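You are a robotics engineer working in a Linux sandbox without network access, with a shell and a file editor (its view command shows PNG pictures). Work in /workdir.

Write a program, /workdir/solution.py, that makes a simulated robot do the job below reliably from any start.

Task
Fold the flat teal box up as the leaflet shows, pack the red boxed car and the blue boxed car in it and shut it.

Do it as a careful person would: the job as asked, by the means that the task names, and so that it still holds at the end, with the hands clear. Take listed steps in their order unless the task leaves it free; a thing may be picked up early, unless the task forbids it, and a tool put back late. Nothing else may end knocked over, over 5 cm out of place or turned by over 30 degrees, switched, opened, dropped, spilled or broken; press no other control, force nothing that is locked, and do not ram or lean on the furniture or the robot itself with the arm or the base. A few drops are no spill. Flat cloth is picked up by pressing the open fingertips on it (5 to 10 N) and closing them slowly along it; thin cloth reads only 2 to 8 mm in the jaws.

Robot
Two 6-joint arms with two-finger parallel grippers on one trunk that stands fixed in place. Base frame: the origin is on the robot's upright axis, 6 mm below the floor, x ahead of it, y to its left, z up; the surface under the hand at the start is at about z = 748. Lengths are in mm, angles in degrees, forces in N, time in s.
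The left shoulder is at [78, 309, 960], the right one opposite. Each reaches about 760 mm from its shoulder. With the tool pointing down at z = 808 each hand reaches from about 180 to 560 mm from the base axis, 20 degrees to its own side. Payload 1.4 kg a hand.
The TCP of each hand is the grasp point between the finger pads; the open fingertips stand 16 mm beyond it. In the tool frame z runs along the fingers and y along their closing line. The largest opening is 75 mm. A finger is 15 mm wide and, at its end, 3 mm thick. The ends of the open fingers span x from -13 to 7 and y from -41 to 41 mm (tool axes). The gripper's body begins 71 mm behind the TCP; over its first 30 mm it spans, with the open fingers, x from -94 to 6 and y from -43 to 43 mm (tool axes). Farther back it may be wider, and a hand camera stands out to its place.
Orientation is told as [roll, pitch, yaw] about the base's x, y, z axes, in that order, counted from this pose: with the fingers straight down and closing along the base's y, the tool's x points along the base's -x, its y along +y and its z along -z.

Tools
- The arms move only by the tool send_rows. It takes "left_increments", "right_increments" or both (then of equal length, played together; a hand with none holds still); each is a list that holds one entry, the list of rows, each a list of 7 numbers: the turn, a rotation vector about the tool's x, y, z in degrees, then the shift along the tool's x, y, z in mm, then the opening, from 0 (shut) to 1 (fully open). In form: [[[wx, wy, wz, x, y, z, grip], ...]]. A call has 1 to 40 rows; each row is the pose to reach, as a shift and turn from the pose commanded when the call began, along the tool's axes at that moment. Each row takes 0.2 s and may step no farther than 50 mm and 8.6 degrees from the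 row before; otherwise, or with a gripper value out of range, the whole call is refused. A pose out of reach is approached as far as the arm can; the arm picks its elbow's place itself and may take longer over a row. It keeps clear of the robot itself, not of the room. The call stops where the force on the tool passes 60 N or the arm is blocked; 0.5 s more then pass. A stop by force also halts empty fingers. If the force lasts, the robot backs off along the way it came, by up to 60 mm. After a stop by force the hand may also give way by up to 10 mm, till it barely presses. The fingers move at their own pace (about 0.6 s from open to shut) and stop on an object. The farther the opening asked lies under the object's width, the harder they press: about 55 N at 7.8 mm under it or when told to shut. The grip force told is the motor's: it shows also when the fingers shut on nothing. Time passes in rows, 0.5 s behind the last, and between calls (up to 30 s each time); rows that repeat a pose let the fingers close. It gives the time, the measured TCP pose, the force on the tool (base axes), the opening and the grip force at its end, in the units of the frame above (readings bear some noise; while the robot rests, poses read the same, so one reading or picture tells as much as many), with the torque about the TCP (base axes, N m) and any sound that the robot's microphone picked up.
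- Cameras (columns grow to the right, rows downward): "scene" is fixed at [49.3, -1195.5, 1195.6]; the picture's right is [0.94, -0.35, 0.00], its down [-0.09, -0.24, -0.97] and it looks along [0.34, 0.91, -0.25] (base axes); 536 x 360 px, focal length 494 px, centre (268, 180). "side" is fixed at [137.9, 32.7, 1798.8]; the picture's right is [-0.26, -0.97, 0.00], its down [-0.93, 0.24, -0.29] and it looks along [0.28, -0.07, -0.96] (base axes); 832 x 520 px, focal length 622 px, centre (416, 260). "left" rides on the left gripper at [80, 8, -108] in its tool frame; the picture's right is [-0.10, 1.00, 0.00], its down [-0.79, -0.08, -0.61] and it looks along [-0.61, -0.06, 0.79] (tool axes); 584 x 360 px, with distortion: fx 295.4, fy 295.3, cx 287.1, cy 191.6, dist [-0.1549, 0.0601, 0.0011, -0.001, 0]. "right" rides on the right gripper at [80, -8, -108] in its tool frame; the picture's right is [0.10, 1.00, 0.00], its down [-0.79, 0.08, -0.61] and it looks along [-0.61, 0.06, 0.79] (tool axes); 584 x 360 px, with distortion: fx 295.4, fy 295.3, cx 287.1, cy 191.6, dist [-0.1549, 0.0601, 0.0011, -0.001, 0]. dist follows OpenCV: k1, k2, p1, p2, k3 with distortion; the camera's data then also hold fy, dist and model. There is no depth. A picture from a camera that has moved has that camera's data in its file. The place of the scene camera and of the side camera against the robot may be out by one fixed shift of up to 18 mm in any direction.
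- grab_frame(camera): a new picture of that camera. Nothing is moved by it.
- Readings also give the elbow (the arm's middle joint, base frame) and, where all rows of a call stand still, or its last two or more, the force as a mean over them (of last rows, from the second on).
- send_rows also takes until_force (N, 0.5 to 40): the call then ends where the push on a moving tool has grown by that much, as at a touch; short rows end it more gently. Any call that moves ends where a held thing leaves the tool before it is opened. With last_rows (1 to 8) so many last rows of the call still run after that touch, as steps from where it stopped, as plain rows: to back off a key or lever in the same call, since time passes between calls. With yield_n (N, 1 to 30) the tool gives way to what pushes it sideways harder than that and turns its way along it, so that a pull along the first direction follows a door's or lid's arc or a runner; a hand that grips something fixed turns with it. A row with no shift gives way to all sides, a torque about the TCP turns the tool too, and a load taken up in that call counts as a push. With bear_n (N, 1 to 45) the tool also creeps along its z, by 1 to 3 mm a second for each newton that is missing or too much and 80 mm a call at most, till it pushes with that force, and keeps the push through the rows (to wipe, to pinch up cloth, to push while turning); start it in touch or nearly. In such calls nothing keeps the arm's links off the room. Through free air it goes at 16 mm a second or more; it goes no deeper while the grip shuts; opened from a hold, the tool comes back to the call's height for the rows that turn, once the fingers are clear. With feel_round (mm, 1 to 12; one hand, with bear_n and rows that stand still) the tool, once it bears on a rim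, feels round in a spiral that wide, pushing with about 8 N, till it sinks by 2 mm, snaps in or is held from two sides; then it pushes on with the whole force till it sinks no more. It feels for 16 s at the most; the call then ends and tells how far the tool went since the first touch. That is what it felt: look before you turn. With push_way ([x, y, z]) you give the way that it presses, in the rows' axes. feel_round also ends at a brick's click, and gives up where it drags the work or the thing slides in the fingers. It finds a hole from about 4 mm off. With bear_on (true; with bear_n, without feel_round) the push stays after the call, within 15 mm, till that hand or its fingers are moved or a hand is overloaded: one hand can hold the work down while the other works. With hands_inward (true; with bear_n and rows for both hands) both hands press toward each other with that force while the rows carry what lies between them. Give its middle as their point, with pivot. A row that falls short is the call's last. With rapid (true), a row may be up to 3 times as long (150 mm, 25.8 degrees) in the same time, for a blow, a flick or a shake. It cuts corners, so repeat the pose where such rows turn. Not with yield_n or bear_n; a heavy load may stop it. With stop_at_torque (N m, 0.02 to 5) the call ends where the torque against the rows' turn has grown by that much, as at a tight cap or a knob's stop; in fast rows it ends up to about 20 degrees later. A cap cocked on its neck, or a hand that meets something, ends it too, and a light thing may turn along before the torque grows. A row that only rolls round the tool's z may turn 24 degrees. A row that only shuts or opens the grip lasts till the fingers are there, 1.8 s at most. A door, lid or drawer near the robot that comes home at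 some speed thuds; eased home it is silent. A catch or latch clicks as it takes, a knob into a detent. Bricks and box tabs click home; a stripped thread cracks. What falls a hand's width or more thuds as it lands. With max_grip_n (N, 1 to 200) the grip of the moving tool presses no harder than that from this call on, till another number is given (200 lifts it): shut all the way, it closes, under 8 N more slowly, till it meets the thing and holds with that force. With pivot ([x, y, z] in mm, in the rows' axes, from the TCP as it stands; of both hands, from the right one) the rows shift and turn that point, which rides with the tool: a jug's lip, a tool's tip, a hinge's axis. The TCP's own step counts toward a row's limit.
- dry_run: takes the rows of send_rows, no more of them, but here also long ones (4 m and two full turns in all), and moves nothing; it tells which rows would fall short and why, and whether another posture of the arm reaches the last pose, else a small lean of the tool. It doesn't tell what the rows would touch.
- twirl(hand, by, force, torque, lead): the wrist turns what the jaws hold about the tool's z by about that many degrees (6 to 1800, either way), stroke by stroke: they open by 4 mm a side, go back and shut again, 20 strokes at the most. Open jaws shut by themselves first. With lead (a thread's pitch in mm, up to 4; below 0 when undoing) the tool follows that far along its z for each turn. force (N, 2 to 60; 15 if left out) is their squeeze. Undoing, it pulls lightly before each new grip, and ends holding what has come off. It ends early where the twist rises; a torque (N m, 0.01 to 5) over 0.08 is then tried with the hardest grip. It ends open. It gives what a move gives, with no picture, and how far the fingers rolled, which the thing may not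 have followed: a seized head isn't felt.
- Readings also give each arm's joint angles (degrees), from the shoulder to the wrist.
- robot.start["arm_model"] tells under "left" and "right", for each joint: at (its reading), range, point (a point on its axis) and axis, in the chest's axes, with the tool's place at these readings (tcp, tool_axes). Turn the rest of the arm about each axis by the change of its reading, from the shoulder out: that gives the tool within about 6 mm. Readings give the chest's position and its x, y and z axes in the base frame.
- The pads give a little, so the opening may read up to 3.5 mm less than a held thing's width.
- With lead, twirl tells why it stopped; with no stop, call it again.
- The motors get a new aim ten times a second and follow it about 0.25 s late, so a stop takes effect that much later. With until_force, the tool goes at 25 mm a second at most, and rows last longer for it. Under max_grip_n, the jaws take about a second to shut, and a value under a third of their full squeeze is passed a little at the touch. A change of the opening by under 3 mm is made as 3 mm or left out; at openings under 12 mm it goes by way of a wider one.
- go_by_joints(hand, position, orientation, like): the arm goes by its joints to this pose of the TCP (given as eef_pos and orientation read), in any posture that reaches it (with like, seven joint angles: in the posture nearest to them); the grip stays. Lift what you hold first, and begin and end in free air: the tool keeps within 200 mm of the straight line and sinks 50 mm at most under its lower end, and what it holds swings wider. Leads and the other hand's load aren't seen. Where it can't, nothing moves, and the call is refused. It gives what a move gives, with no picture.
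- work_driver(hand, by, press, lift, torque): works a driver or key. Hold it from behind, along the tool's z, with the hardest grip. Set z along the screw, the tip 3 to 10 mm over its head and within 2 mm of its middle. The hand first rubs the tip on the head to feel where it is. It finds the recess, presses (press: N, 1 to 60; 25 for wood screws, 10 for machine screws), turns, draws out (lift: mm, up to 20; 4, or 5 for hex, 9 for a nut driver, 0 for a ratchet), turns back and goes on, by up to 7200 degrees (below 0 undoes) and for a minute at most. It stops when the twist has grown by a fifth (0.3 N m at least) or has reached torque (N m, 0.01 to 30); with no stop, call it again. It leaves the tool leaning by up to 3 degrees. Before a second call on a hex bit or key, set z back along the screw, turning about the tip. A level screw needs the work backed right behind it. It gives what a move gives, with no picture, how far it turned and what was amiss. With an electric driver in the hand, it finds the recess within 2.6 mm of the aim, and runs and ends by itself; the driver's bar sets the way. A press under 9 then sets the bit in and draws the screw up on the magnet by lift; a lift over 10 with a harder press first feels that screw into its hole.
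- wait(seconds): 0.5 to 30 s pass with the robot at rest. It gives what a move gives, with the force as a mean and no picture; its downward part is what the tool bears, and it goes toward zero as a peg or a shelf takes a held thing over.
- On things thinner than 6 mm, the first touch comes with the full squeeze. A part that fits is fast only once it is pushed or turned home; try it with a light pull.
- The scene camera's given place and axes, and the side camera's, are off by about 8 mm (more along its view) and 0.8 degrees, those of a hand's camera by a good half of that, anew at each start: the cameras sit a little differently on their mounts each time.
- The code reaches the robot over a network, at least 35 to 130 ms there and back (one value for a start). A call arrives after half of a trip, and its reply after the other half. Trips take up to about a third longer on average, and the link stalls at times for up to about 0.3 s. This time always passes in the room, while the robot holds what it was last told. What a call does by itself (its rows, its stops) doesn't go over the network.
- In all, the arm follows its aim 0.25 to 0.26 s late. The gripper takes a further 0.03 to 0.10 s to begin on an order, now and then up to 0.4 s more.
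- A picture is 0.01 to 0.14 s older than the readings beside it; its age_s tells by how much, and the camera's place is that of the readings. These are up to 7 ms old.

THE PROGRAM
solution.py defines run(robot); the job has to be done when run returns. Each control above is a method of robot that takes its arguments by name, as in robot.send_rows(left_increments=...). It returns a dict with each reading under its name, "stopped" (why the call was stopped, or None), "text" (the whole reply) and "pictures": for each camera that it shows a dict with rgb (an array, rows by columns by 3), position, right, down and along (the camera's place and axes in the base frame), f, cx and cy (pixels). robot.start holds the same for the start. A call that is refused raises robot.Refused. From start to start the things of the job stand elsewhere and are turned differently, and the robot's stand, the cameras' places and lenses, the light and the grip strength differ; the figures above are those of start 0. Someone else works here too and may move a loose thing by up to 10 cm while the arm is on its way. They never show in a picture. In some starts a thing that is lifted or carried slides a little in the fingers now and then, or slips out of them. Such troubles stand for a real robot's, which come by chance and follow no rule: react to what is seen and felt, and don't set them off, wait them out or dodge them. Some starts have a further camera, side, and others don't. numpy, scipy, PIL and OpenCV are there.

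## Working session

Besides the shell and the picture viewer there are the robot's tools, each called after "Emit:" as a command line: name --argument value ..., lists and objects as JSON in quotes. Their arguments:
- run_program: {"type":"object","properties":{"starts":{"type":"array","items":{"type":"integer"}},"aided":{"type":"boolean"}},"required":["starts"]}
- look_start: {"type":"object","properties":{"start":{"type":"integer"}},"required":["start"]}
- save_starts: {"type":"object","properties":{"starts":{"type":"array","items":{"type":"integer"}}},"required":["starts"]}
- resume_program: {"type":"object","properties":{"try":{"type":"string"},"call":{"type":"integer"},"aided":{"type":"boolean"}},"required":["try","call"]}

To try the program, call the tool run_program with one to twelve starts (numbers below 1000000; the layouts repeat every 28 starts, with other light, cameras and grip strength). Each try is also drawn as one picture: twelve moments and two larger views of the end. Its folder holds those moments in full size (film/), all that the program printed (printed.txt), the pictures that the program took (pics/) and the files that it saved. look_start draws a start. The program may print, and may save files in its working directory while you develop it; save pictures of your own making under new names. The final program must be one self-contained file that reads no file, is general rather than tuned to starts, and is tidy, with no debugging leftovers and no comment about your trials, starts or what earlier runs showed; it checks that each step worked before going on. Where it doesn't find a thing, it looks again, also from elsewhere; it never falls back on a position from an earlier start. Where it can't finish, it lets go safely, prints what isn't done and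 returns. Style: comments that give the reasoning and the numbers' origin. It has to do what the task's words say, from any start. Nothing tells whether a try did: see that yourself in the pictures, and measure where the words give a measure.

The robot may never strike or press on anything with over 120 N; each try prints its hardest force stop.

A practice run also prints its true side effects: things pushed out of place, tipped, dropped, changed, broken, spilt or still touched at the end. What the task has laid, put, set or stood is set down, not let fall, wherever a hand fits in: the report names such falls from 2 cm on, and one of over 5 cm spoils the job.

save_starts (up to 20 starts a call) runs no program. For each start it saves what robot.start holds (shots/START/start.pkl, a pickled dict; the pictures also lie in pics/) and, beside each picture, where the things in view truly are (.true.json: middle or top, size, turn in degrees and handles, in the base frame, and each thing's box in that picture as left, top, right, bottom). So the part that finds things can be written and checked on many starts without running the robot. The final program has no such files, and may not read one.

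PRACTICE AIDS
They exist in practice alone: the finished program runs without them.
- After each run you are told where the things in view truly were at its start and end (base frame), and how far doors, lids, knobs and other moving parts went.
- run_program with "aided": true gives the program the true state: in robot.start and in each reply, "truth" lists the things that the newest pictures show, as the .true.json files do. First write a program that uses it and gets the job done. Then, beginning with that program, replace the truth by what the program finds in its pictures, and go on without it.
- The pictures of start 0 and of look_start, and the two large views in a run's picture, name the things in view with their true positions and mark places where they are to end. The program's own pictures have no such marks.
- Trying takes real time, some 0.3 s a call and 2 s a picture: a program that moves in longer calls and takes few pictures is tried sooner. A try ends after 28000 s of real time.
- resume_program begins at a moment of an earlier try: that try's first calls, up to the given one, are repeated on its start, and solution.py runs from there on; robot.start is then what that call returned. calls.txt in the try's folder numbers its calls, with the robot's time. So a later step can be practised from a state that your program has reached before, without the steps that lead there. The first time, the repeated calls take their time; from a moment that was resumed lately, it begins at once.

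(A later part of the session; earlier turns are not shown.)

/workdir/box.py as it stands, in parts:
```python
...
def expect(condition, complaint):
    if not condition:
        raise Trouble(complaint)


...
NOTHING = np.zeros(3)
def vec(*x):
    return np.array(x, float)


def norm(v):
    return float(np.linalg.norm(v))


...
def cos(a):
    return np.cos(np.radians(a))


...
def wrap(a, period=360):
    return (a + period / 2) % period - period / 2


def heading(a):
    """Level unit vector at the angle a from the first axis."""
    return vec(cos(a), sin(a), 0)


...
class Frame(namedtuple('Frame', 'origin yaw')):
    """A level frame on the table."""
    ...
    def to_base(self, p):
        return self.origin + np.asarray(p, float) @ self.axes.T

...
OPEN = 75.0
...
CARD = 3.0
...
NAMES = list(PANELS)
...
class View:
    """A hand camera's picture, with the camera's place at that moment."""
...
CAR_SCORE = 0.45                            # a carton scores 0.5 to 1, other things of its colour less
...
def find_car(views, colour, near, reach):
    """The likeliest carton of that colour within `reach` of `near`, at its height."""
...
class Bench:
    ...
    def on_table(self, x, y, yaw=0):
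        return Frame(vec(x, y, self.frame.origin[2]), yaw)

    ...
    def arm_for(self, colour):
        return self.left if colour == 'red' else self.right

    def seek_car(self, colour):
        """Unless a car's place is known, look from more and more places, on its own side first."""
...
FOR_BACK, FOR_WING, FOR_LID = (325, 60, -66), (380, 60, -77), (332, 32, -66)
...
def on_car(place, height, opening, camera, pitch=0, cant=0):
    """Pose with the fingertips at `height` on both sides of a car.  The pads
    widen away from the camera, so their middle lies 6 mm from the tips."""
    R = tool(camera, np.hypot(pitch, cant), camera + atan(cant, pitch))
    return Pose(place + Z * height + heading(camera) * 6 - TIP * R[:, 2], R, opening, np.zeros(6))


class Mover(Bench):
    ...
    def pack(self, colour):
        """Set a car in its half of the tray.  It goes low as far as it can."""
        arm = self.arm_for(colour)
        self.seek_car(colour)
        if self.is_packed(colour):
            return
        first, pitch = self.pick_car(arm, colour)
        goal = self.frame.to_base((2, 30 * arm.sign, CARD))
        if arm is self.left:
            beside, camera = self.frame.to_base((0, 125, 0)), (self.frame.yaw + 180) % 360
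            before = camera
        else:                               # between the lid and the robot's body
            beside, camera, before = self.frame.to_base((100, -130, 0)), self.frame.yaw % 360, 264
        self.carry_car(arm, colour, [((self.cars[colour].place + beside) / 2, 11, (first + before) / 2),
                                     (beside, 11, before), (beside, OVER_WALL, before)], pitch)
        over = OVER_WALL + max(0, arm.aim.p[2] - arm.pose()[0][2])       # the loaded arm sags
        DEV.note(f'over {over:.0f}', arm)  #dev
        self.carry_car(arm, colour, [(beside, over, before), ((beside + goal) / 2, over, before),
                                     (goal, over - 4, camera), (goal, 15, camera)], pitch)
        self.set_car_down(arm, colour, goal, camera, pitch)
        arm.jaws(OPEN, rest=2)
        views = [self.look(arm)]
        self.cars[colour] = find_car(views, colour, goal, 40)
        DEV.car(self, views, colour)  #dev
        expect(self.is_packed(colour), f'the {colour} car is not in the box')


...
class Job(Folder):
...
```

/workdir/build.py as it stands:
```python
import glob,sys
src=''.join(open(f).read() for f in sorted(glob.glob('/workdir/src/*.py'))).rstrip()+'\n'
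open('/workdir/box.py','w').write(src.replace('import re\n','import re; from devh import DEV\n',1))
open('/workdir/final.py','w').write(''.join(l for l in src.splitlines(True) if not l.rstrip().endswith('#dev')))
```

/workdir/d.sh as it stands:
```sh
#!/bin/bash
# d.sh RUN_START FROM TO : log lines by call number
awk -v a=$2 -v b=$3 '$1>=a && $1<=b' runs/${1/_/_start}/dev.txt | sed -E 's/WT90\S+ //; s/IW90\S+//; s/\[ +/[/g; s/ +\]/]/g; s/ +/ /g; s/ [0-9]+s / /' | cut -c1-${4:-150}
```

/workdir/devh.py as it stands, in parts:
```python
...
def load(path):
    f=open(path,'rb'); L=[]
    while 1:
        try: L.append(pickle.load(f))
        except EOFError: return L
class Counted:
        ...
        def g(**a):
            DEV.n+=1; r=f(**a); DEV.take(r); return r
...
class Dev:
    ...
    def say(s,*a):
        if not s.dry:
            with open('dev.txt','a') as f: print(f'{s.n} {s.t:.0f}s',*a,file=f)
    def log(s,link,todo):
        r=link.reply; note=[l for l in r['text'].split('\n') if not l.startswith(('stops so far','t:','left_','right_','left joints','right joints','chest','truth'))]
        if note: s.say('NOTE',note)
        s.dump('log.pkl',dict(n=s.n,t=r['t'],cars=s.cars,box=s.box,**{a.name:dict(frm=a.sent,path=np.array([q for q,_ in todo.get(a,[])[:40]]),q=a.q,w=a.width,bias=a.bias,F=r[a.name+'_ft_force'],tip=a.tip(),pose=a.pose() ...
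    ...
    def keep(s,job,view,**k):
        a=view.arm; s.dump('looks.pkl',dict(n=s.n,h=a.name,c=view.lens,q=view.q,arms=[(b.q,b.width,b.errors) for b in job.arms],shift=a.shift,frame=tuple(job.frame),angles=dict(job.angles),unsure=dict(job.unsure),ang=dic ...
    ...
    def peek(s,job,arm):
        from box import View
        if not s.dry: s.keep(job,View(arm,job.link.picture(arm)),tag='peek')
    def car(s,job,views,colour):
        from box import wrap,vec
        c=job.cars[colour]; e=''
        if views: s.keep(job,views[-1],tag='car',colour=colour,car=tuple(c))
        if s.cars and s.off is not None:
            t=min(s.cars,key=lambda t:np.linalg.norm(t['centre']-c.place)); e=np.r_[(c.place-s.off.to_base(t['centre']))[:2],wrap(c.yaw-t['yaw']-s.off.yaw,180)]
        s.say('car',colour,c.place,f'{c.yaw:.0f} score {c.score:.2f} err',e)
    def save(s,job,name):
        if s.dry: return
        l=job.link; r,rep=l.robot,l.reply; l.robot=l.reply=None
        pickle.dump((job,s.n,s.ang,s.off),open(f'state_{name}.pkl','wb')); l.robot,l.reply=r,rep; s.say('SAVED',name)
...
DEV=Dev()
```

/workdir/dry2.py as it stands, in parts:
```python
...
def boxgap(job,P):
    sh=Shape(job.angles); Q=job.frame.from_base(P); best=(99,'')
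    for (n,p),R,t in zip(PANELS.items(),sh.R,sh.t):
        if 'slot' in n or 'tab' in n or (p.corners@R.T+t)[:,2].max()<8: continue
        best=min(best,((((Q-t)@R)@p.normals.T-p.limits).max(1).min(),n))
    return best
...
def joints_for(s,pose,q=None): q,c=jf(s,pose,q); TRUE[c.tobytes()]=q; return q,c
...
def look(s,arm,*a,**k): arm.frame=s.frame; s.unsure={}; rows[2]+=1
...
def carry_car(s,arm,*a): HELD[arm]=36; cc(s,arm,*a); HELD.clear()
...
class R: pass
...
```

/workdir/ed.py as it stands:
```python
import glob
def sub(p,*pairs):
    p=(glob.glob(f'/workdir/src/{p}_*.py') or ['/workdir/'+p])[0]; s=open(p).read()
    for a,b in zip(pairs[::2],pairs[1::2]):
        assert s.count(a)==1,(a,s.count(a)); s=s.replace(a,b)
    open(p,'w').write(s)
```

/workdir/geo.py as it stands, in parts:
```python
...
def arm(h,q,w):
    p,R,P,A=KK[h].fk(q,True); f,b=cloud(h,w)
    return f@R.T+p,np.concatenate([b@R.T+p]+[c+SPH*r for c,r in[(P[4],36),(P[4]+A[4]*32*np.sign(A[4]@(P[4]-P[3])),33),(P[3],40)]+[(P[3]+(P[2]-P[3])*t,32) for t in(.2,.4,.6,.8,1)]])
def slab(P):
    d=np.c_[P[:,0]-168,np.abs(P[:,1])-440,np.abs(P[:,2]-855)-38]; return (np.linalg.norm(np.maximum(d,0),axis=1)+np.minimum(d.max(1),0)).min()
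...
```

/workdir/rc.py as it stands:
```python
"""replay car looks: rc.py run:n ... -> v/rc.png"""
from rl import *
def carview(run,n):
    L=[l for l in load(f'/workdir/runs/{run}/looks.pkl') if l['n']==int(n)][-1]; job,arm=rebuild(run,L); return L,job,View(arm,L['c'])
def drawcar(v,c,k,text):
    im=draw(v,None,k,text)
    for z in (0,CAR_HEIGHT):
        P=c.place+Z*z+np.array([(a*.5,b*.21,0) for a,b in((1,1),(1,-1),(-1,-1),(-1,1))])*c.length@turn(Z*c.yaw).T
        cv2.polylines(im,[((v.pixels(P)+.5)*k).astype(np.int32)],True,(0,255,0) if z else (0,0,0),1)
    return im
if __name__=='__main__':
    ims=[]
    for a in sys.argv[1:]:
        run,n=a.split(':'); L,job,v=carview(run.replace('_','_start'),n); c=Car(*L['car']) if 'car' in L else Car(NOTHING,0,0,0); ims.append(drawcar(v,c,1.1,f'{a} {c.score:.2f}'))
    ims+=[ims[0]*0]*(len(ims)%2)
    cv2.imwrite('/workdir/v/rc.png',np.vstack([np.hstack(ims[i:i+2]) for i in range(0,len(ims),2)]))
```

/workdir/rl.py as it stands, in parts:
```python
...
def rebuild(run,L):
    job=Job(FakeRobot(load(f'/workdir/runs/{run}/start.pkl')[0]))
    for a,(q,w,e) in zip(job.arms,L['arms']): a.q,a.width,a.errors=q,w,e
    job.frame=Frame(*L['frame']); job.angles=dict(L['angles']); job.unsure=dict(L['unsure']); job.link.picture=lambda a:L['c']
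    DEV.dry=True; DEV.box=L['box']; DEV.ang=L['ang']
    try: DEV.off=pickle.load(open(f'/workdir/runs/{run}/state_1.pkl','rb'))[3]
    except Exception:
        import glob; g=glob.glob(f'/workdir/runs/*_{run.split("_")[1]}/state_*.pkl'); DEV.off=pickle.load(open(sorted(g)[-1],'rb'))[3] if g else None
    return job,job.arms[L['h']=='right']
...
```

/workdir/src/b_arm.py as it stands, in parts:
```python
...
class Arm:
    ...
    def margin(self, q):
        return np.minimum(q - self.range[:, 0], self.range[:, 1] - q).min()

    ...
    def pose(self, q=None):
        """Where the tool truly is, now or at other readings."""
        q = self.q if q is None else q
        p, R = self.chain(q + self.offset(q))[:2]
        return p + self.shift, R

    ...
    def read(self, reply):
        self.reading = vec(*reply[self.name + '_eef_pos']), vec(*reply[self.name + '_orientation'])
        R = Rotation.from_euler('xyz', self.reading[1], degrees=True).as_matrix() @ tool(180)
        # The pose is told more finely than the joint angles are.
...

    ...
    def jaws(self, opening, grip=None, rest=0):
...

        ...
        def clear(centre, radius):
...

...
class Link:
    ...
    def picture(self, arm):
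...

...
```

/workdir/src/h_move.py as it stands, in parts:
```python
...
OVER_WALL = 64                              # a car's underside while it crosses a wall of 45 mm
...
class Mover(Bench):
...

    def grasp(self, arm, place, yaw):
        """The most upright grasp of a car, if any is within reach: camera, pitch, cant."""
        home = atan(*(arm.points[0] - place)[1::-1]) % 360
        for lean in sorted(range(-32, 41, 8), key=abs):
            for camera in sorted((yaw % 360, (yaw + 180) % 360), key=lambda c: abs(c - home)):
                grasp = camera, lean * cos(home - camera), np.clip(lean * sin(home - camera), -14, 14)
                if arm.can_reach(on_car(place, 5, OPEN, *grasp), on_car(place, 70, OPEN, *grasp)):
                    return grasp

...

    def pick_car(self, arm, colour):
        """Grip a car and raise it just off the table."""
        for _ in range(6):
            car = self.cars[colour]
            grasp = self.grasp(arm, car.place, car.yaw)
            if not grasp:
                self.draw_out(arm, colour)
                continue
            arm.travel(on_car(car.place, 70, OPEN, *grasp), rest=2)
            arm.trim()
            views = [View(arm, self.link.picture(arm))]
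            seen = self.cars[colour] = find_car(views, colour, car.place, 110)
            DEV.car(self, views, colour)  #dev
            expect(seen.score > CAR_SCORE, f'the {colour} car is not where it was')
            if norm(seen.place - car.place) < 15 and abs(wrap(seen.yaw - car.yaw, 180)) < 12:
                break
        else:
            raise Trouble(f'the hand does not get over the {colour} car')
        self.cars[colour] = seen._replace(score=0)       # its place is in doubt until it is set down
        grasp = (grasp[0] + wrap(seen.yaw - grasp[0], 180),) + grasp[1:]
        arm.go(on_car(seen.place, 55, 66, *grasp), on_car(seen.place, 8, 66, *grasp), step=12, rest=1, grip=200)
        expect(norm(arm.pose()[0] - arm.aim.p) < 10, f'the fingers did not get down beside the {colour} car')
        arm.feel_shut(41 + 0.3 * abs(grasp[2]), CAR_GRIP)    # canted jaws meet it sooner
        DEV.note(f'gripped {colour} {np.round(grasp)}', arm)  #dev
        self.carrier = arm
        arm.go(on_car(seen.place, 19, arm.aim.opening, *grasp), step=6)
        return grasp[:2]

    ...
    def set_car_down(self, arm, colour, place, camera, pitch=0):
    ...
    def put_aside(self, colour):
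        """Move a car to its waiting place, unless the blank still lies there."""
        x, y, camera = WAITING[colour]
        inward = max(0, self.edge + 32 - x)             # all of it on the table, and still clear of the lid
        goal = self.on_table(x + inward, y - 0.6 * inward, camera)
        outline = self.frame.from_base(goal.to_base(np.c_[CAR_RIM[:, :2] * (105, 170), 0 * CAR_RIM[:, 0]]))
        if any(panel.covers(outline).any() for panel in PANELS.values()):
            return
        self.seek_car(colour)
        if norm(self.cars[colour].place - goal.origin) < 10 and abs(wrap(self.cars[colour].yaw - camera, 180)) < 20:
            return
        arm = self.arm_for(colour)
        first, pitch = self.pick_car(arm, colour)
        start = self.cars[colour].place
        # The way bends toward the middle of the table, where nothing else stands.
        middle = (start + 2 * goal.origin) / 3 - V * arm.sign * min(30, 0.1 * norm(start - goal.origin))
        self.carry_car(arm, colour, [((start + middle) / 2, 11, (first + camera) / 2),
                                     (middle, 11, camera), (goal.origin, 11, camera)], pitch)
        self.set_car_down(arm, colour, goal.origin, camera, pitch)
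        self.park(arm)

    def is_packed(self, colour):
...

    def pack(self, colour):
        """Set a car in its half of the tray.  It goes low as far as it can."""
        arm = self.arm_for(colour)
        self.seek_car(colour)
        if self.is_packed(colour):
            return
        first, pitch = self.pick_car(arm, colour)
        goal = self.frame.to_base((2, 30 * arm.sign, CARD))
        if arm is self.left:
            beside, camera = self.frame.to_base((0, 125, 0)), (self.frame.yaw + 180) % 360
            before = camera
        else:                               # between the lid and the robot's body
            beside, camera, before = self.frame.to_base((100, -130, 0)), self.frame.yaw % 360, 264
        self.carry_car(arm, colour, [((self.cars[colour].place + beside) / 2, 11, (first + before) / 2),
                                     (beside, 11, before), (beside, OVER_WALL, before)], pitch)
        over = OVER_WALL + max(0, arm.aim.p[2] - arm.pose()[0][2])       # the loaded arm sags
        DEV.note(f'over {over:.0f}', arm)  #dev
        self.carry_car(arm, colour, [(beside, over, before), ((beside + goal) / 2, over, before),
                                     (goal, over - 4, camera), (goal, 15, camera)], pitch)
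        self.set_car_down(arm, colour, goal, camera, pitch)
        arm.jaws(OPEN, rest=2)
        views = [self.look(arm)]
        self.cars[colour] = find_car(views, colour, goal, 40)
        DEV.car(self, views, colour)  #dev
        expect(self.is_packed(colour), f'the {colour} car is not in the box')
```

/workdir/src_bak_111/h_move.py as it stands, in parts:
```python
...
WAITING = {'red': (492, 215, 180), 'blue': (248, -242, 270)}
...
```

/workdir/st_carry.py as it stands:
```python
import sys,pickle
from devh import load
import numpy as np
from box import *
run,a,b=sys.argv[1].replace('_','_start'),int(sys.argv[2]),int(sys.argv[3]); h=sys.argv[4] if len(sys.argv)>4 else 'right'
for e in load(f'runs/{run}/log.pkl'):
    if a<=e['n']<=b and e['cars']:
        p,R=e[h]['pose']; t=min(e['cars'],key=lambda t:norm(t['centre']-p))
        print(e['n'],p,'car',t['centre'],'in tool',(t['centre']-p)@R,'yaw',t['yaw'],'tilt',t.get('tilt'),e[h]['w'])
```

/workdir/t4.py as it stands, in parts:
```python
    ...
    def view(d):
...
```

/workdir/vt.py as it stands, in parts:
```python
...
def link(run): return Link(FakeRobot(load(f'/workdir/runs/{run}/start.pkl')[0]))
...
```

```bash
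cd /workdir && python - <<'E'
from devh import load
for e in load('runs/114_start347/log.pkl')[:6]: print(e['n'],e['box'],e['right']['pose'][0],e['right']['q'],e['right']['F'])
for L in load('runs/113_start347/looks.pkl'):
    if 345<L['n']<420: print(L['n'],L['tag'],L['box'],L['ang']['BW'])
for L in load('runs/113_start344/looks.pkl')[-14:]:
    print(L['n'],L['tag'],L['box'],L['ang']['BW'],L.get('car',[''])[0])
E
cat dry2.py; python -c "
import cv2
im=cv2.imread('runs/113_start347/film/08_773s.png');print(im.shape)"
```

```text
380 [331.0, 34.0, 746.0, -66.0, 0] [ 312.8 -266.6  966.4] [  6.9  -7.3 114.2  59.1  85.1 -10.9] [4.5, 1.5, 2.7]
381 [331.0, 34.0, 746.0, -66.0, 0] [ 284.1 -269.2  833.7] [ 17.8   3.  137.5  39.4  88.4 -70.1] [-0.8, -0.5, 0.8]
383 [331.0, 49.0, 746.0, -68.0, 0] [ 286.  -265.   772.1] [ 18.7  15.7 141.5  22.8  88.8 -66.7] [0.5, -0.5, 2.1]
384 [331.0, 50.0, 746.0, -68.0, 0] [ 285.7 -264.9  771.7] [ 18.7  15.7 141.7  22.5  88.7 -66.6] [0.5, -0.4, 0.9]
385 [331.0, 50.0, 746.0, -68.0, 0] [ 285.9 -264.7  771.2] [ 18.8  15.7 141.8  22.1  88.8 -66.5] [0.0, 0.1, 0.9]
386 [331.0, 50.0, 746.0, -68.0, 0] [ 285.4 -264.7  770.8] [ 18.8  15.8 141.9  22.1  88.8 -66.7] [0.9, -0.5, 0.1]
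347 look [331.0, 34.0, 746.0, -66.0, 0] 37.3
353 car [331.0, 34.0, 746.0, -66.0, 0] 36.8
378 look [331.0, 34.0, 746.0, -66.0, 0] 36.8
378 car [331.0, 34.0, 746.0, -66.0, 0] 36.8
382 car [331.0, 34.0, 746.0, -66.0, 0] 36.8
416 look [332.0, 51.0, 746.0, -68.0, 0] 26.3
416 car [332.0, 51.0, 746.0, -68.0, 0] 26.3
405 look [332.0, 66.0, 739.0, -67.0, 0] -0.7 
409 look [332.0, 66.0, 739.0, -67.0, 0] -0.7 
421 look [337.0, 41.0, 739.0, -67.0, 0] 37.5 
427 car [337.0, 41.0, 739.0, -67.0, 0] 37.3 [488.5 213.5 739.4]
470 look [337.0, 41.0, 739.0, -67.0, 0] 37.2 
470 car [337.0, 41.0, 739.0, -67.0, 0] 37.2 [366.5  41.5 742.4]
474 car [337.0, 41.0, 739.0, -67.0, 0] 37.2 [ 265.5 -248.1  739.4]
518 look [337.0, 41.0, 739.0, -67.0, 0] 37.2 
518 car [337.0, 41.0, 739.0, -67.0, 0] 37.2 [316.6   9.8 742.4]
521 look [337.0, 41.0, 739.0, -67.0, 0] 37.2 
524 look [337.0, 41.0, 739.0, -67.0, 0] 37.2 
534 look [335.0, 43.0, 739.0, -66.0, 0] 90.6 
551 peek [335.0, 45.0, 739.0, -67.0, 0] 87.2 
554 look [335.0, 45.0, 739.0, -67.0, 0] 87.2 
"""offline run of the job on perfect arms: reach, shelf, table, hand-hand, hand-box and hand-room clearance"""
import sys,os,pickle,traceback; sys.path.insert(0,'/workdir'); os.makedirs('/tmp/dry',exist_ok=True); os.chdir('/tmp/dry')
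import geo,lay,box
from box import *
from devh import *
from scipy.spatial import cKDTree
DEV.dry=True; DEV.car=lambda *a:0; DEV.peek=lambda *a:0; rep={}; MIN={}; rows=[0,0,0]
def boxgap(job,P):
    sh=Shape(job.angles); Q=job.frame.from_base(P); best=(99,'')
    for (n,p),R,t in zip(PANELS.items(),sh.R,sh.t):
        if 'slot' in n or 'tab' in n or (p.corners@R.T+t)[:,2].max()<8: continue
        best=min(best,((((Q-t)@R)@p.normals.T-p.limits).max(1).min(),n))
    return best
def thinggap(P):
    best=(99,'')
    for t in OTHERS:
        if 'size' not in t or 'centre' not in t: continue
        d=abs(Frame(vec(*t['centre']),t['yaw']).from_base(P))-vec(*t['size'])/2
        if 'leaflet' in t['name']: Q=Frame(vec(*t['centre']),t['yaw']+90).from_base(P); d[:,1]=np.maximum(d[:,1],(-96.5-Q[:,0])*cos(27)+(Q[:,2]+132)*sin(27))
        best=min(best,((np.linalg.norm(np.maximum(d,0),axis=1)+np.minimum(d.max(1),0)).min(),t['name']))
    return best
def play(l,commands,rest=0,grip=None,loaded=False):
    st=[f for f in traceback.extract_stack() if f.filename.endswith('box.py')]; ln=' '.join(f'{f.name}:{f.lineno}' for f in st if f.name not in('go','move','travel','jaws')); trav=any(f.name=='travel' for f in st)
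    N=len(next(iter(commands.values()))); rows[0]+=N+rest; rows[1]+=1
    for k in range(N):
        for a,c in commands.items(): a.sent=c[k][0]; a.q=TRUE.get(c[k][0].tobytes(),c[k][0]); a.width=max(c[k][1],HELD.get(a,0))
        if k%2 and k<N-1: continue
        C={a:geo.arm(a.name,a.q,a.width) for a in l.arms}; S={a:np.concatenate(geo.arm(a.name,a.sent,a.width)) for a in l.arms}; M={a:np.concatenate(C[a]) for a in C}
        hh=min(cKDTree(M[l.arms[0]]).query(M[l.arms[1]])[0].min(),cKDTree(S[l.arms[0]]).query(S[l.arms[1]])[0].min()+5); z=JOB.frame.origin[2]
        for a in commands:
            d=min(geo.slab(X[a]+[0,0,dz]) for X in(M,S) for dz in((731-z,751-z) if ALL else (0,))); tb=C[a][1][:,2].min()-z; m=a.margin(a.sent)
            rm=(geo.room(M[a],z),'') if ALL and not any(w in ln for w in('lay_out','pack')) else thinggap(M[a]); bx=boxgap(JOB,M[a] if trav else C[a][1]) if 'carry:' not in ln else (99,'')
            V_={'joint':m-4,'shelf':d-10,'hands':hh-25,'table':tb-10,'room '+rm[1]:rm[0]-8,'box '+bx[1]:bx[0]-8}; bad=min(V_.values())
            for n,v in V_.items():
                if v<MIN.get(n,(99,))[0] and 'park' not in ln: MIN[n]=(round(v),ln.split()[-1]+a.name[0])
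            if bad<rep.get((ln,a.name),(0,))[0]: rep[ln,a.name]=(bad,f'{ln} {a.name[0]} {k}/{N} tip{JOB.frame.from_base(a.pose()[0]+16*a.pose()[1][:,2]).round()} '+(f'q{a.sent.round()} ' if m<4 else '')+' '.join(f'{n}{v:.0f}' for n,v in V_.items() if v<0))
TRUE={}; HELD={}; jf=Arm.joints_for
def joints_for(s,pose,q=None): q,c=jf(s,pose,q); TRUE[c.tobytes()]=q; return q,c
Arm.joints_for=joints_for; Link.play=play; Arm.trim=lambda s:0; Link.wait=lambda s,t:0; Link.picture=lambda s,a:rows.__setitem__(2,rows[2]+1); box.expect=lambda c,m:0; box.View=lambda *a:0
def look(s,arm,*a,**k): arm.frame=s.frame; s.unsure={}; rows[2]+=1
Arm.feel_shut=lambda s,w,f:s.jaws(35); Arm.within_reach=lambda s,p:p; Job.check_shut=lambda s:0
Bench.look=look; box.find_car=lambda views,colour,*a:JOB.cars[colour]._replace(score=1)
cc=Mover.carry_car
def carry_car(s,arm,*a): HELD[arm]=36; cc(s,arm,*a); HELD.clear()
Mover.carry_car=carry_car
class R: pass
def go(s,stages):
    global JOB,OTHERS
    R.start=pickle.load(open(f'/workdir/shots/{s}/start.pkl','rb')); JOB=j=Job(R); j.frame,cars,OTHERS=lay.things(s); rep.clear(); j.frame=Frame(j.frame.origin-Z*1.5,j.frame.yaw)
    j.cars={c:Car(j.on_table(*t['centre'][:2]).origin,t['yaw'],86,1) for c,t in zip(('red','blue'),cars)}; j.park(*j.arms)
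    try:
        base=list(OTHERS)
        for name,f in stages:
            OTHERS[:]=base+[dict(name=c+' car',centre=k.place+Z*14,size=[92,39,30],yaw=k.yaw) for c,k in j.cars.items() if name[:4] in('fold','roll')]
            f(j)
    except Trouble as e: print(s,'TROUBLE',e,[f'{f.name}:{f.lineno}' for f in traceback.extract_tb(e.__traceback__)][1:4])
    for v in rep.values(): print(s,v[1])
if __name__=='__main__':
    ALL=len(sys.argv)<2
    if ALL: go(6,STEPS[1:]); print('rows,calls,pictures',rows,'time',rows[0]*.2+rows[1]*.6)
    elif sys.argv[1]=='full':
        for s in map(int,sys.argv[2:]): go(s,STEPS[1:])
    else:
        for s in (range(28) if sys.argv[1]=='all' else map(int,sys.argv[1:])): go(s,STEPS[1:2])
(400, 640, 3)
```

View /workdir/runs/113_start347/film/08_773s.png

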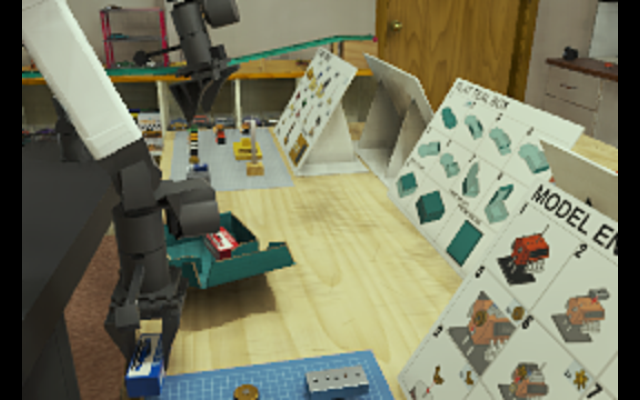

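```bash
cd /workdir && grep SAVED runs/113_start344/dev.txt | tail -3; ./d.sh 113_344 505 520
```

```text
425 801s SAVED 8
471 854s SAVED 9
519 912s SAVED 10
509 nip 32.78 33.1 4.0
509 gripped blue [270. 0. -0.] [257.7 -188.6 7.9] 33.1 g4 
511 over 69 [131.5 -138.7 67.1] 33.1 g4 
513 set blue [-0.2 1.2 14.7] [30.3 -35.8 21.5] 33.1 g5 
514 set blue [-0. 1.6 21.1] [30. -35.4 17.9] 33.1 g5 
518 look r 0.96/199 [-2.8 0.5 1.2 0.6] BW?42/37~2.9
518 car blue [316.6 9.8 742.4] 112 score 0.94 err [-1. 4.3 -0.9]
519 SAVED 10
```

```bash
cd /workdir && python - <<'E'
from devh import load
import numpy as np
for e in load('runs/113_start344/log.pkl'):
    if 508<=e['n']<=517: print(e['n'],e['right']['tip'],e['right']['w'],e['right']['F'])
E
grep -c nip runs/113_start344/dev.txt; grep " set \|gripped" runs/113_start344/dev.txt | cut -c1-140; python rc.py 113_344:474 113_344:518
```

```text
508 [ 257.7 -188.6    7.9] 39.4 [-0.5, -1.1, 0.4]
509 [ 257.7 -188.6    7.9] 33.1 [-0.3, 0.3, 0.5]
510 [ 258.4 -191.    15.5] 33.1 [1.5, 0.7, -3.4]
511 [ 131.5 -138.7   67.1] 33.1 [0.3, -0.7, 0.3]
512 [ 30.9 -36.7  25.5] 33.1 [0.4, 0.6, 0.1]
513 [ 30.3 -35.8  21.5] 33.1 [-1.8, -1.2, 6.8]
514 [ 30.  -35.4  17.9] 33.1 [-2.4, -0.9, 8.6]
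515 [ 29.7 -34.5  18.6] 45.1 [1.6, 0.7, 2.7]
516 [ 32.5 -37.8  71.3] 45.1 [-0.2, 0.1, -1.9]
517 [ 32.8 -37.5  71.6] 75.0 [1.0, 1.0, -1.0]
36
56 90s gripped blue [148.   0.   0.] [ 515.8 -222.3  747.4] 33.1 g4 <438 54 739 16 0> 
59 99s set blue [0.7 0.1 5. ] [ 264.8 -257.4  748.5] 33.1 g4  
142 227s gripped red [135.   0.   0.] [ 33.  238.3   8.3] 33.1 g5  
145 233s set red [-0.2 -1.1  0.5] [149.8 214.    4.5] 33.1 g4  
462 837s gripped red [180.   0.  -0.] [-103.3  206.3    8.1] 33.1 g4  
466 847s set red [-1.  -0.7  9.6] [-3.9 28.7 15.8] 33.1 g4  
509 893s gripped blue [270.   0.  -0.] [ 257.7 -188.6    7.9] 33.1 g4  
513 903s set blue [-0.2  1.2 14.7] [ 30.3 -35.8  21.5] 33.1 g5  
514 904s set blue [-0.   1.6 21.1] [ 30.  -35.4  17.9] 33.1 g5  
```

View /workdir/v/rc.png

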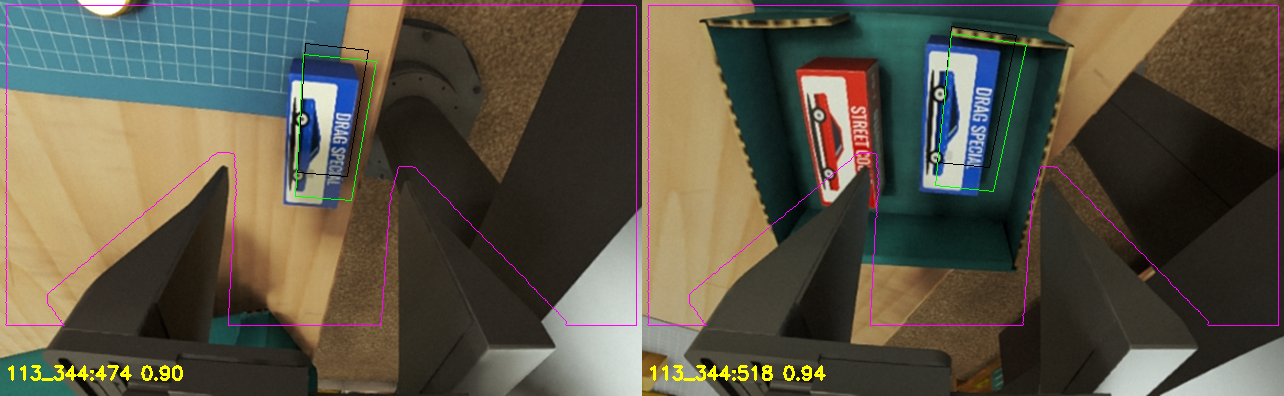

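```bash
cd /workdir && python - <<'E'
from ed import sub
sub('h','''        self.carry_car(arm, colour, [(beside, over, before), ((beside + goal) / 2, over, before),
                                     (goal, over - 4, camera), (goal, 15, camera)], pitch)
''','''        self.carry_car(arm, colour, [(beside, over, before), ((beside + goal) / 2, over, before),
                                     (goal, over - 4, camera)], pitch)
        self.look(arm)
        self.carry_car(arm, colour, [(goal, 15, camera)], pitch)
        DEV.peek(self, arm)  #dev
''')
s=open('rl.py').read()
s=s.replace("    job.frame=Frame(*L['frame'])","    job.arms[L['h']=='right'].shift=L.get('shift',NOTHING)\n    job.frame=Frame(*L['frame'])")
open('rl.py','w').write(s)
E
python build.py; cat > clr.py <<'E'
"""clearance of the right hand to the raised lid when it takes the blue car"""
import sys; sys.argv=['x']
from dry2 import *
import dry2
R.start=pickle.load(open('/workdir/shots/11/start.pkl','rb')); j=Job(R); j.frame=Frame(vec(*FOR_LID[:2],745),FOR_LID[2])
j.angles.update({n:90 for n in NAMES if 'slot' not in n and 'tab' not in n and n!='floor'}); j.angles.update({'lid':0,'flap':62})
a=j.right
for inward in (0,17,36):
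  for camera,pitch in ((270,0),(270,8),(270,16),(282,0),(294,0),(282,8),(294,8)):
    out=[]
    for bw in (28,37,45):
        j.angles['back wall']=bw; g=[]; sh=[]
        for h in (4,30,70):
            q=a.joints_for(on_car(vec(248+inward,-242-.6*inward,745),h,66,camera,pitch))[0]; P=np.concatenate(geo.arm('right',q,66))
            g.append(boxgap(j,P)); sh.append(geo.slab(P))
        out.append(f'{min(g)[0]:.0f} {min(g)[1]}')
    print(inward,camera,pitch,out,'shelf',round(min(sh)),'margin',round(a.margin(q)))
E
python clr.py
```

```text
0 270 0 ['38 right wing', '31 right wing', '24 flap'] shelf 35 margin 32
0 270 8 ['42 right wing', '41 flap', '34 flap'] shelf 35 margin 30
0 270 16 ['47 right wing', '47 right wing', '44 flap'] shelf 35 margin 28
0 282 0 ['45 flap', '36 right wing', '26 right wing'] shelf 18 margin 30
0 294 0 ['50 right wing', '41 right wing', '33 lid'] shelf 3 margin 29
0 282 8 ['52 flap', '42 lid', '33 lid'] shelf 20 margin 29
0 294 8 ['53 right wing', '44 lid', '35 lid'] shelf 7 margin 25
17 270 0 ['27 right wing', '21 flap', '11 flap'] shelf 52 margin 34
17 270 8 ['31 right wing', '30 flap', '27 flap'] shelf 52 margin 32
17 270 16 ['36 right wing', '36 right wing', '31 flap'] shelf 52 margin 31
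17 282 0 ['41 right wing', '27 flap', '19 flap'] shelf 35 margin 33
17 294 0 ['41 right wing', '33 flap', '26 flap'] shelf 20 margin 27
17 282 8 ['43 right wing', '31 flap', '37 flap'] shelf 37 margin 32
17 294 8 ['48 flap', '33 flap', '39 flap'] shelf 24 margin 20
36 270 0 ['14 right wing', '14 right wing', '14 right wing'] shelf 71 margin 37
36 270 8 ['18 right wing', '18 right wing', '18 right wing'] shelf 71 margin 36
36 270 16 ['23 right wing', '23 right wing', '23 right wing'] shelf 71 margin 34
36 282 0 ['28 right wing', '25 flap', '19 flap'] shelf 54 margin 35
36 294 0 ['38 flap', '26 flap', '27 flap'] shelf 39 margin 23
36 282 8 ['31 right wing', '29 flap', '27 flap'] shelf 56 margin 28
36 294 8 ['38 flap', '34 flap', '37 flap'] shelf 43 margin 16
```

Emit:
resume_program --try "113_start344" --call 471 --aided true

```text
start 344: the program ran to its end; ended at 984 s after 88 calls; force stops 0; side effects: none; picture: runs/115_start344/film.png
truly, at the start (base frame, mm): flat teal box middle [438.0, 54.0, 739.0], turned -74.0 degrees; boxed car middle [377.0, 239.0, 753.0], turned 134.0 degrees; flat teal box inside top [440.0, 55.0, 741.0], turned -74.0 degrees; boxed car middle [518.0, -223.0, 753.0], turned -34.0 degrees; carburetor middle [352.0, -401.0, 750.0], turned -95.0 degrees; finned valve cover middle [462.0, -410.0, 747.0], turned -95.0 degrees; flat teal box left front ear middle [322.0, 123.0, 739.0], turned to -0.0 degrees (shut 90.0, open 0.0); crank pulley middle [364.0, -321.0, 747.0], turned -95.0 degrees; flat teal box left side middle [411.0, 148.0, 739.0], turned to 0.0 degrees (shut 90.0, open 0.0); intake manifold middle [473.0, -330.0, 750.0], turned -95.0 degrees; flat teal box wall top middle [327.0, 22.0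, 739.0], turned to -0.0 degrees (shut 90.0, open 0.0); flat teal box inner wall middle [304.0, 15.0, 739.0], turned to 0.0 degrees (shut 90.0, open 0.0); flat teal box front wall middle [351.0, 29.0, 739.0], turned to -0.0 degrees (shut 90.0, open 0.0); model engine leaflet middle [630.0, -554.0, 870.0], turned -95.0 degrees; flat teal box left back ear middle [498.0, 173.0, 739.0], turned to 0.0 degrees (shut 90.0, open 0.0); flat teal box right front ear middle [376.0, -66.0, 739.0], turned to -0.0 degrees (shut 90.0, open 0.0)
truly, at the end (base frame, mm): flat teal box middle [335.0, 45.0, 739.0], turned -157.0 degrees; boxed car middle [364.0, 51.0, 756.0], turned 114.0 degrees; flat teal box inside top [336.0, 43.0, 741.0], turned -157.0 degrees; boxed car middle [314.0, 16.0, 756.0], turned 112.0 degrees; crank pulley middle [364.0, -321.0, 747.0], turned -95.0 degrees; flat teal box wall top middle [309.0, 105.0, 782.0], turned to 88.4 degrees (shut 90.0, open 0.0); flat teal box left front ear middle [355.0, 125.0, 761.0], turned to 89.5 degrees (shut 90.0, open 0.0); carburetor middle [352.0, -401.0, 750.0], turned -95.0 degrees; flat teal box front wall middle [308.0, 108.0, 761.0], turned to 89.3 degrees (shut 90.0, open 0.0); flat teal box inner wall middle [311.0, 102.0, 761.0], turned to 90.7 degrees (shut 90.0, open 0.0); flat teal box lid flap middle [312.0, 98.0, 760.0], turned to 84.6 degrees (shut 90.0, open 0.0); battery cover middle [375.0, 440.0, 750.0], turned -95.0 degrees; intake manifold middle [473.0, -330.0, 750.0], turned -95.0 degrees; flat teal box right front ear middle [264.0, 85.0, 761.0], turned to 89.5 degrees (shut 90.0, open 0.0); flat teal box left side middle [406.0, 75.0, 761.0], turned to 89.6 degrees (shut 90.0, open 0.0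); flat teal box left lid wing middle [403.0, 68.0, 764.0], turned to 91.5 degrees (shut 90.0, open 0.0)
truly, parts that move: flat teal box left front ear turns from 90 (shut) to 0 (open) degrees: -0 at the start, -54.3 to 138.4 on the way, 89.5 at the end; flat teal box left side turns from 90 (shut) to 0 (open) degrees: 0 at the start, 0 to 154.5 on the way, 89.6 at the end; flat teal box wall top turns from 90 (shut) to 0 (open) degrees: -0 at the start, -0 to 89.8 on the way, 88.4 at the end; flat teal box inner wall turns from 90 (shut) to 0 (open) degrees: 0 at the start, 0 to 121.4 on the way, 90.7 at the end; flat teal box front wall turns from 90 (shut) to 0 (open) degrees: -0 at the start, -0 to 90.7 on the way, 89.3 at the end; flat teal box left back ear turns from 90 (shut) to 0 (open) degrees: 0 at the start, -54.2 to 171.2 on the way, 89.7 at the end; flat teal box right front ear turns from 90 (shut) to 0 (open) degrees: -0 at the start, -6.3 to 148.6 on the way, 89.5 at the end; flat teal box back wall turns from 90 (shut) to 0 (open) degrees: -0 at the start, -0.8 to 90.6 on the way, 87.3 at the end
```

```bash
cd /workdir && python st_carry.py 115_344 500 522 | tail -12; ./d.sh 115_344 500 525 | grep -v nip; python - <<'E'
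from devh import load
print([(L['n'],L['tag']) for L in load('runs/115_start344/looks.pkl')])
E
```

```text
508 [ 265.8 -252.8  762.8] car [258.0, -244.0, 754.0] in tool [-8.9  7.8  8.8] yaw 88.0 tilt 2 39.4
509 [ 265.8 -252.8  762.8] car [258.0, -244.0, 754.0] in tool [-8.9  7.8  8.8] yaw 88.0 tilt 2 33.1
510 [ 264.1 -254.3  771.6] car [256.0, -245.0, 763.0] in tool [-9.4  8.   8.6] yaw 88.0 tilt 2 33.1
511 [ 260.7 -116.9  823.1] car [255.0, -120.0, 801.0] in tool [ 3.5  5.3 22.1] yaw 83.0 tilt 1 33.1
512 [313.1  17.1 828.7] car [316.0, 12.0, 806.0] in tool [ 6.  -0.4 22.6] yaw 112.0 tilt 0 33.1
514 [313.7  16.8 782.1] car [315.0, 12.0, 759.0] in tool [ 5.   0.7 23.1] yaw 112.0 tilt 1 33.1
516 [312.6  17.6 774.2] car [315.0, 13.0, 755.0] in tool [ 5.3 -0.3 19.2] yaw 112.0 tilt 0 33.1
517 [313.   17.4 773.7] car [315.0, 13.0, 755.0] in tool [ 4.9  0.  18.7] yaw 112.0 tilt 0 33.1
518 [312.4  17.3 772.2] car [315.0, 13.0, 756.0] in tool [ 5.1 -0.5 16.2] yaw 112.0 tilt 0 45.2
519 [312.6  15.7 826.7] car [315.0, 13.0, 756.0] in tool [ 3.3 -1.6 70.7] yaw 112.0 tilt 0 45.2
520 [312.4  15.7 828.6] car [315.0, 13.0, 756.0] in tool [ 3.4 -1.9 72.6] yaw 112.0 tilt 0 75.0
522 [ 392.8 -154.4  940.2] car [315.0, 13.0, 756.0] in tool [ -2.6 184.1 184.7] yaw 112.0 tilt 0 75.0
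509 gripped blue [270. 0. -0.] [258. -188.1 7.2] 33.1 g4 <337 41 739 -67 0> BW37 FL66 FW89 IW91 LBE89 LFE90 LS89 LW93 RBE90 RFE90 RS89 RW91 WT88
511 over 68 [131.8 -137.5 67.5] 33.1 g4 
513 look r 0.96/179 [-3.7 0.1 0.9 0.9] BW?54/37~2.9
516 set blue [-0. 1.8 11.7] [9.4 -30.9 17.9] 33.1 g4 
517 set blue [0.4 1.6 21.2] [9.8 -30.6 17.4] 33.1 g4 
521 look r 0.97/199 [-3.4 -0.3 1.1 0.8] BW?42/37~2.9
521 car blue [315.1 11.3 742.4] 112 score 0.94 err [-1.5 3.8 -0.9]
522 SAVED 10
524 look l 0.98/184 [-0.6 -4.9 -0. 0.1] BW?38/37~1.9
[(474, 'car'), (513, 'look'), (515, 'peek'), (521, 'look'), (521, 'car'), (524, 'look'), (527, 'look'), (537, 'look'), (554, 'peek'), (557, 'look')]
```

```bash
cd /workdir && cat > t_held.py <<'E'
from rc import *
import time
ims=[]
for a in sys.argv[1:]:
    run,n=a.split(':'); L,job,v=carview(run.replace('_','_start'),n); colour='blue' if v.arm.name=='right' else 'red'
    p,R=v.arm.pose(); near=v.tip-Z*8-R[:,0]*6
    cs=[]
    for drop in (0,6,12,18):
        t=time.time(); c=find_car([v],colour,near-Z*drop,25); cs.append(c); print(a,drop,(c.place-near)@R,c.length,round(c.score,2),round(time.time()-t,1))
    ims.append(drawcar(v,max(cs,key=lambda c:c.score),1.1,a))
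ims+=[ims[0]*0]*(len(ims)%2)
cv2.imwrite('/workdir/v/rc.png',np.vstack([np.hstack(ims[i:i+2]) for i in range(0,len(ims),2)]))
E
python t_held.py 115_344:513 115_344:515
```

```text
115_344:513 0 [20.5 -1.7 -0.1] 79.0 0.58 0.1
115_344:513 6 [17.7  0.9  5.9] 79.0 0.7 0.1
115_344:513 12 [14.   0.8 11.9] 82.5 0.67 0.1
115_344:513 18 [10.7  1.  17.9] 89.5 0.68 0.1
115_344:515 0 [18.2 -2.8 -0.1] 79.0 0.51 0.1
115_344:515 6 [16.4  0.2  5.9] 79.0 0.65 0.1
115_344:515 12 [13.9  0.8 12. ] 82.5 0.65 0.1
115_344:515 18 [ 7.8 -1.5 18. ] 89.5 0.64 0.1
```

View /workdir/v/rc.png

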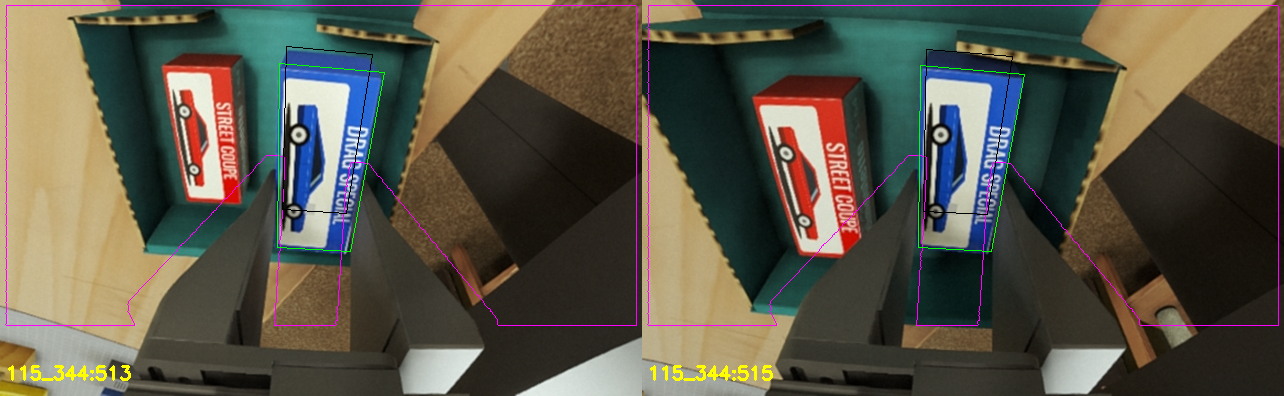

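```bash
cd /workdir && python - <<'E'
from ed import sub
s=open('src/h_move.py').read()
a=s.index('    def pack(self, colour):')
s=s[:a]+'''    def slip(self, view, colour, camera):
        """How far a car has slid in the fingers.  Its size in the picture tells how far down."""
        held = view.tip - Z * 8 - heading(camera) * 6
        seen = max((find_car([view], colour, held - Z * down, 25) for down in (0, 6, 12, 18)),
                   key=lambda car: car.score - abs(car.length - self.cars[colour].length) / 50)
        DEV.slip(self, view, colour, seen, held)  #dev
        return (seen.place - held) * (seen.score > CAR_SCORE)

    def pack(self, colour):
        """Set a car in its half of the tray.  It goes low as far as it can."""
        arm = self.arm_for(colour)
        self.seek_car(colour)
        if self.is_packed(colour):
            return
        half = vec(4, 30 * arm.sign, CARD)
        if arm is self.left:
            beside, camera, lean = self.frame.to_base((0, 125, 0)), (self.frame.yaw + 180) % 360, 0
            before = camera
        else:                               # between the lid and the robot's body, leaning off the lid
            beside, camera, lean, before = self.frame.to_base((100, -130, 0)), self.frame.yaw % 360, 8, 264
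        (first, pitch), goal = self.pick_car(arm, colour, lean), self.frame.to_base(half)
        self.carry_car(arm, colour, [((self.cars[colour].place + beside) / 2, 11, (first + before) / 2),
                                     (beside, 11, before), (beside, OVER_WALL, before)], pitch)
        sag = max(0, arm.aim.p[2] - arm.pose()[0][2])
        over = OVER_WALL + sag - self.slip(View(arm, self.link.picture(arm)), colour, before)[2] / 2
        self.carry_car(arm, colour, [(beside, over, before), ((beside + goal) / 2, over, before),
                                     (goal, over - 4, camera)], pitch)
        slip = self.slip(self.look(arm), colour, camera)
        goal, camera = arm.frame.to_base(half), camera + wrap(arm.frame.yaw - camera, 180)
        spot = goal - slip * (1, 1, 0.5)
        self.carry_car(arm, colour, [(spot, over - 4, camera), (spot, 15, camera)], pitch)
        self.set_car_down(arm, colour, spot, camera, pitch)
        arm.jaws(OPEN, rest=2)
        views = [self.look(arm)]
        self.cars[colour] = find_car(views, colour, goal, 40)
        DEV.car(self, views, colour)  #dev
        expect(self.is_packed(colour), f'the {colour} car is not in the box')

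'''
open('src/h_move.py','w').write(s)
sub('h','def grasp(self, arm, place, yaw):','def grasp(self, arm, place, yaw, pitch):',
 '"""The most upright grasp of a car, if any is within reach: camera, pitch, cant."""','"""The grasp of a car (camera, pitch, cant) nearest to that pitch, if any is within reach."""',
 'grasp = camera, lean * cos(home - camera),','grasp = camera, pitch + lean * cos(home - camera),',
 'def pick_car(self, arm, colour):','def pick_car(self, arm, colour, pitch=0):',
 'self.grasp(arm, car.place, car.yaw)','self.grasp(arm, car.place, car.yaw, pitch)',
 '''        x, y, camera = WAITING[colour]
        inward = max(0, self.edge + 32 - x)             # all of it on the table, and still clear of the lid
        goal = self.on_table(x + inward, y - 0.6 * inward, camera)
''','''        inward = max(0, self.edge + 32 - WAITING[colour][0])     # well on the table, and still clear of the lid
        x, y, camera = WAITING[colour] + inward * vec(1, -0.6, 0.6)
        goal = self.on_table(x, y, camera)
''')
s=open('devh.py').read()
s=s.replace("    def save(s,job,name):",'''    def slip(s,job,view,colour,seen,held):
        if s.dry: return
        s.keep(job,view,tag='slip',colour=colour,car=tuple(seen)); p,R=view.arm.pose(); e=''
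        if s.cars: t=min(s.cars,key=lambda t:np.linalg.norm(t['centre']-p)); e=f"true {(t['centre']-p)@R} tilt {t['tilt']}"
        s.say('slip',colour,(seen.place-held)@R,seen.length,job.cars[colour].length,f'{seen.score:.2f}',e)
    def save(s,job,name):''')
open('devh.py','w').write(s)
s=open('dry2.py').read()
s=s.replace("Bench.look=look;","Bench.look=look; Mover.slip=lambda *a:NOTHING;").replace("rep.clear(); j.frame","rep.clear(); j.edge=int(os.environ.get('EDGE',0)); j.frame")
open('dry2.py','w').write(s)
E
grep -n "grasp(" *.py | grep -v "^box\|^final\|^solution" | head; python build.py; python dry2.py full 6 | grep -i "pack\|aside"; echo; EDGE=252 python dry2.py full 11 | cut -c1-200;  echo; EDGE=233 python dry2.py full 8 9 15 23 | grep -i "pack\|aside\|car\|TROU" | cut -c1-200
```

```text
t50.py:8:    print(x,' '.join(''.join((lambda g:'.' if not g else str(int(np.hypot(*g[1:])/8+.5)))(j.grasp(a,vec(x,y,z),yaw)) for yaw in range(0,180,30)) for y in range(450,0,-50)))
6 lay_out:1899 put_aside:1364 carry_car:1329 r 12/30 tip[-187. -232.   19.] shelf-1

11 fold_front:1934 fold_ear:1610 l 4/5 tip[-92. 119.  13.] room red car-8
11 fold_front:1935 roll_inner_wall:1688 l 1/2 tip[-56.  25.  23.] hands-2
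11 fold_front:1935 roll_inner_wall:1694 l 1/2 tip[-57.  25.  21.] hands-2
11 fold_front:1935 roll_inner_wall:1696 l 2/12 tip[-65.  25.  21.] hands-2
11 fold_front:1936 lock_tabs:1720 r 2/6 tip[-77. -55.  43.] box right wall-0
11 fold_front:1936 lock_tabs:1722 r 0/7 tip[-77. -55.  43.] box right wall-0
11 fold_front:1936 lock_tabs:1736 press_front:1708 r 3/4 tip[-77. -35.  57.] box right wall-5
11 fold_front:1936 lock_tabs:1736 press_front:1709 r 2/15 tip[-77. -35.  43.] box right wall-5
11 fold_front:1936 lock_tabs:1736 press_front:1711 r 0/15 tip[-77. -35.  43.] box right wall-5
11 pack_blue:1970 pack:1394 carry_car:1329 r 12/30 tip[ 174. -153.   19.] shelf-33 box right wing-8
11 shut:1867 lower_lid:1824 stand_lid_up:1809 r 6/7 tip[95. -0. 79.] box flap-7
11 shut:1867 lower_lid:1824 stand_lid_up:1814 r 0/8 tip[89. -0. 77.] box left wing-7
11 shut:1867 lower_lid:1827 shove:329 r 0/1 tip[52. -0. 48.] box lid-9
11 shut:1867 lower_lid:1831 r 0/1 tip[47. -0. 51.] box flap-9

8 fold_front:1934 fold_ear:1610 l 4/5 tip[-92. 119.  13.] room red car-8
9 fold_front:1934 fold_ear:1610 l 4/5 tip[-92. 119.  13.] room red car-8
15 fold_front:1934 fold_ear:1610 l 4/5 tip[-92. 119.  13.] room red car-8
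23 fold_front:1934 fold_ear:1610 l 4/5 tip[-92. 119.  13.] room red car-8
```

```bash
cd /workdir && python - <<'E'
from ed import sub
sub('h','def grasp(self, arm, place, yaw, pitch):','def grasp(self, arm, place, yaw, toward=None, pitch=0):',
 '"""The grasp of a car (camera, pitch, cant) nearest to that pitch, if any is within reach."""',
 '''"""A grasp of a car that is within reach, if any: camera, pitch, cant.  Unless
        told otherwise, the hand is upright with its camera toward the shoulder."""''',
 'key=lambda c: abs(c - home)','key=lambda c: abs(c - (toward or home))',
 'def pick_car(self, arm, colour, pitch=0):','def pick_car(self, arm, colour, *wish):',
 'self.grasp(arm, car.place, car.yaw, pitch)','self.grasp(arm, car.place, car.yaw, *wish)',
 'self.pick_car(arm, colour, lean)','self.pick_car(arm, colour, before, lean)')
E
python build.py; python dry2.py full 6 | grep -i "pack\|aside"; echo; EDGE=252 python dry2.py full 11 | grep -i "pack\|aside\|blue"| cut -c1-200;  echo; EDGE=233 python dry2.py full 8 9 15 23 | grep -i "pack\|aside\|blue\|TROU" | cut -c1-200; grep -h "SAVED 8" runs/113_start344/dev.txt
```

```text
6 lay_out:1900 put_aside:1365 carry_car:1330 r 12/30 tip[-187. -232.   19.] shelf-1


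425 801s SAVED 8
```

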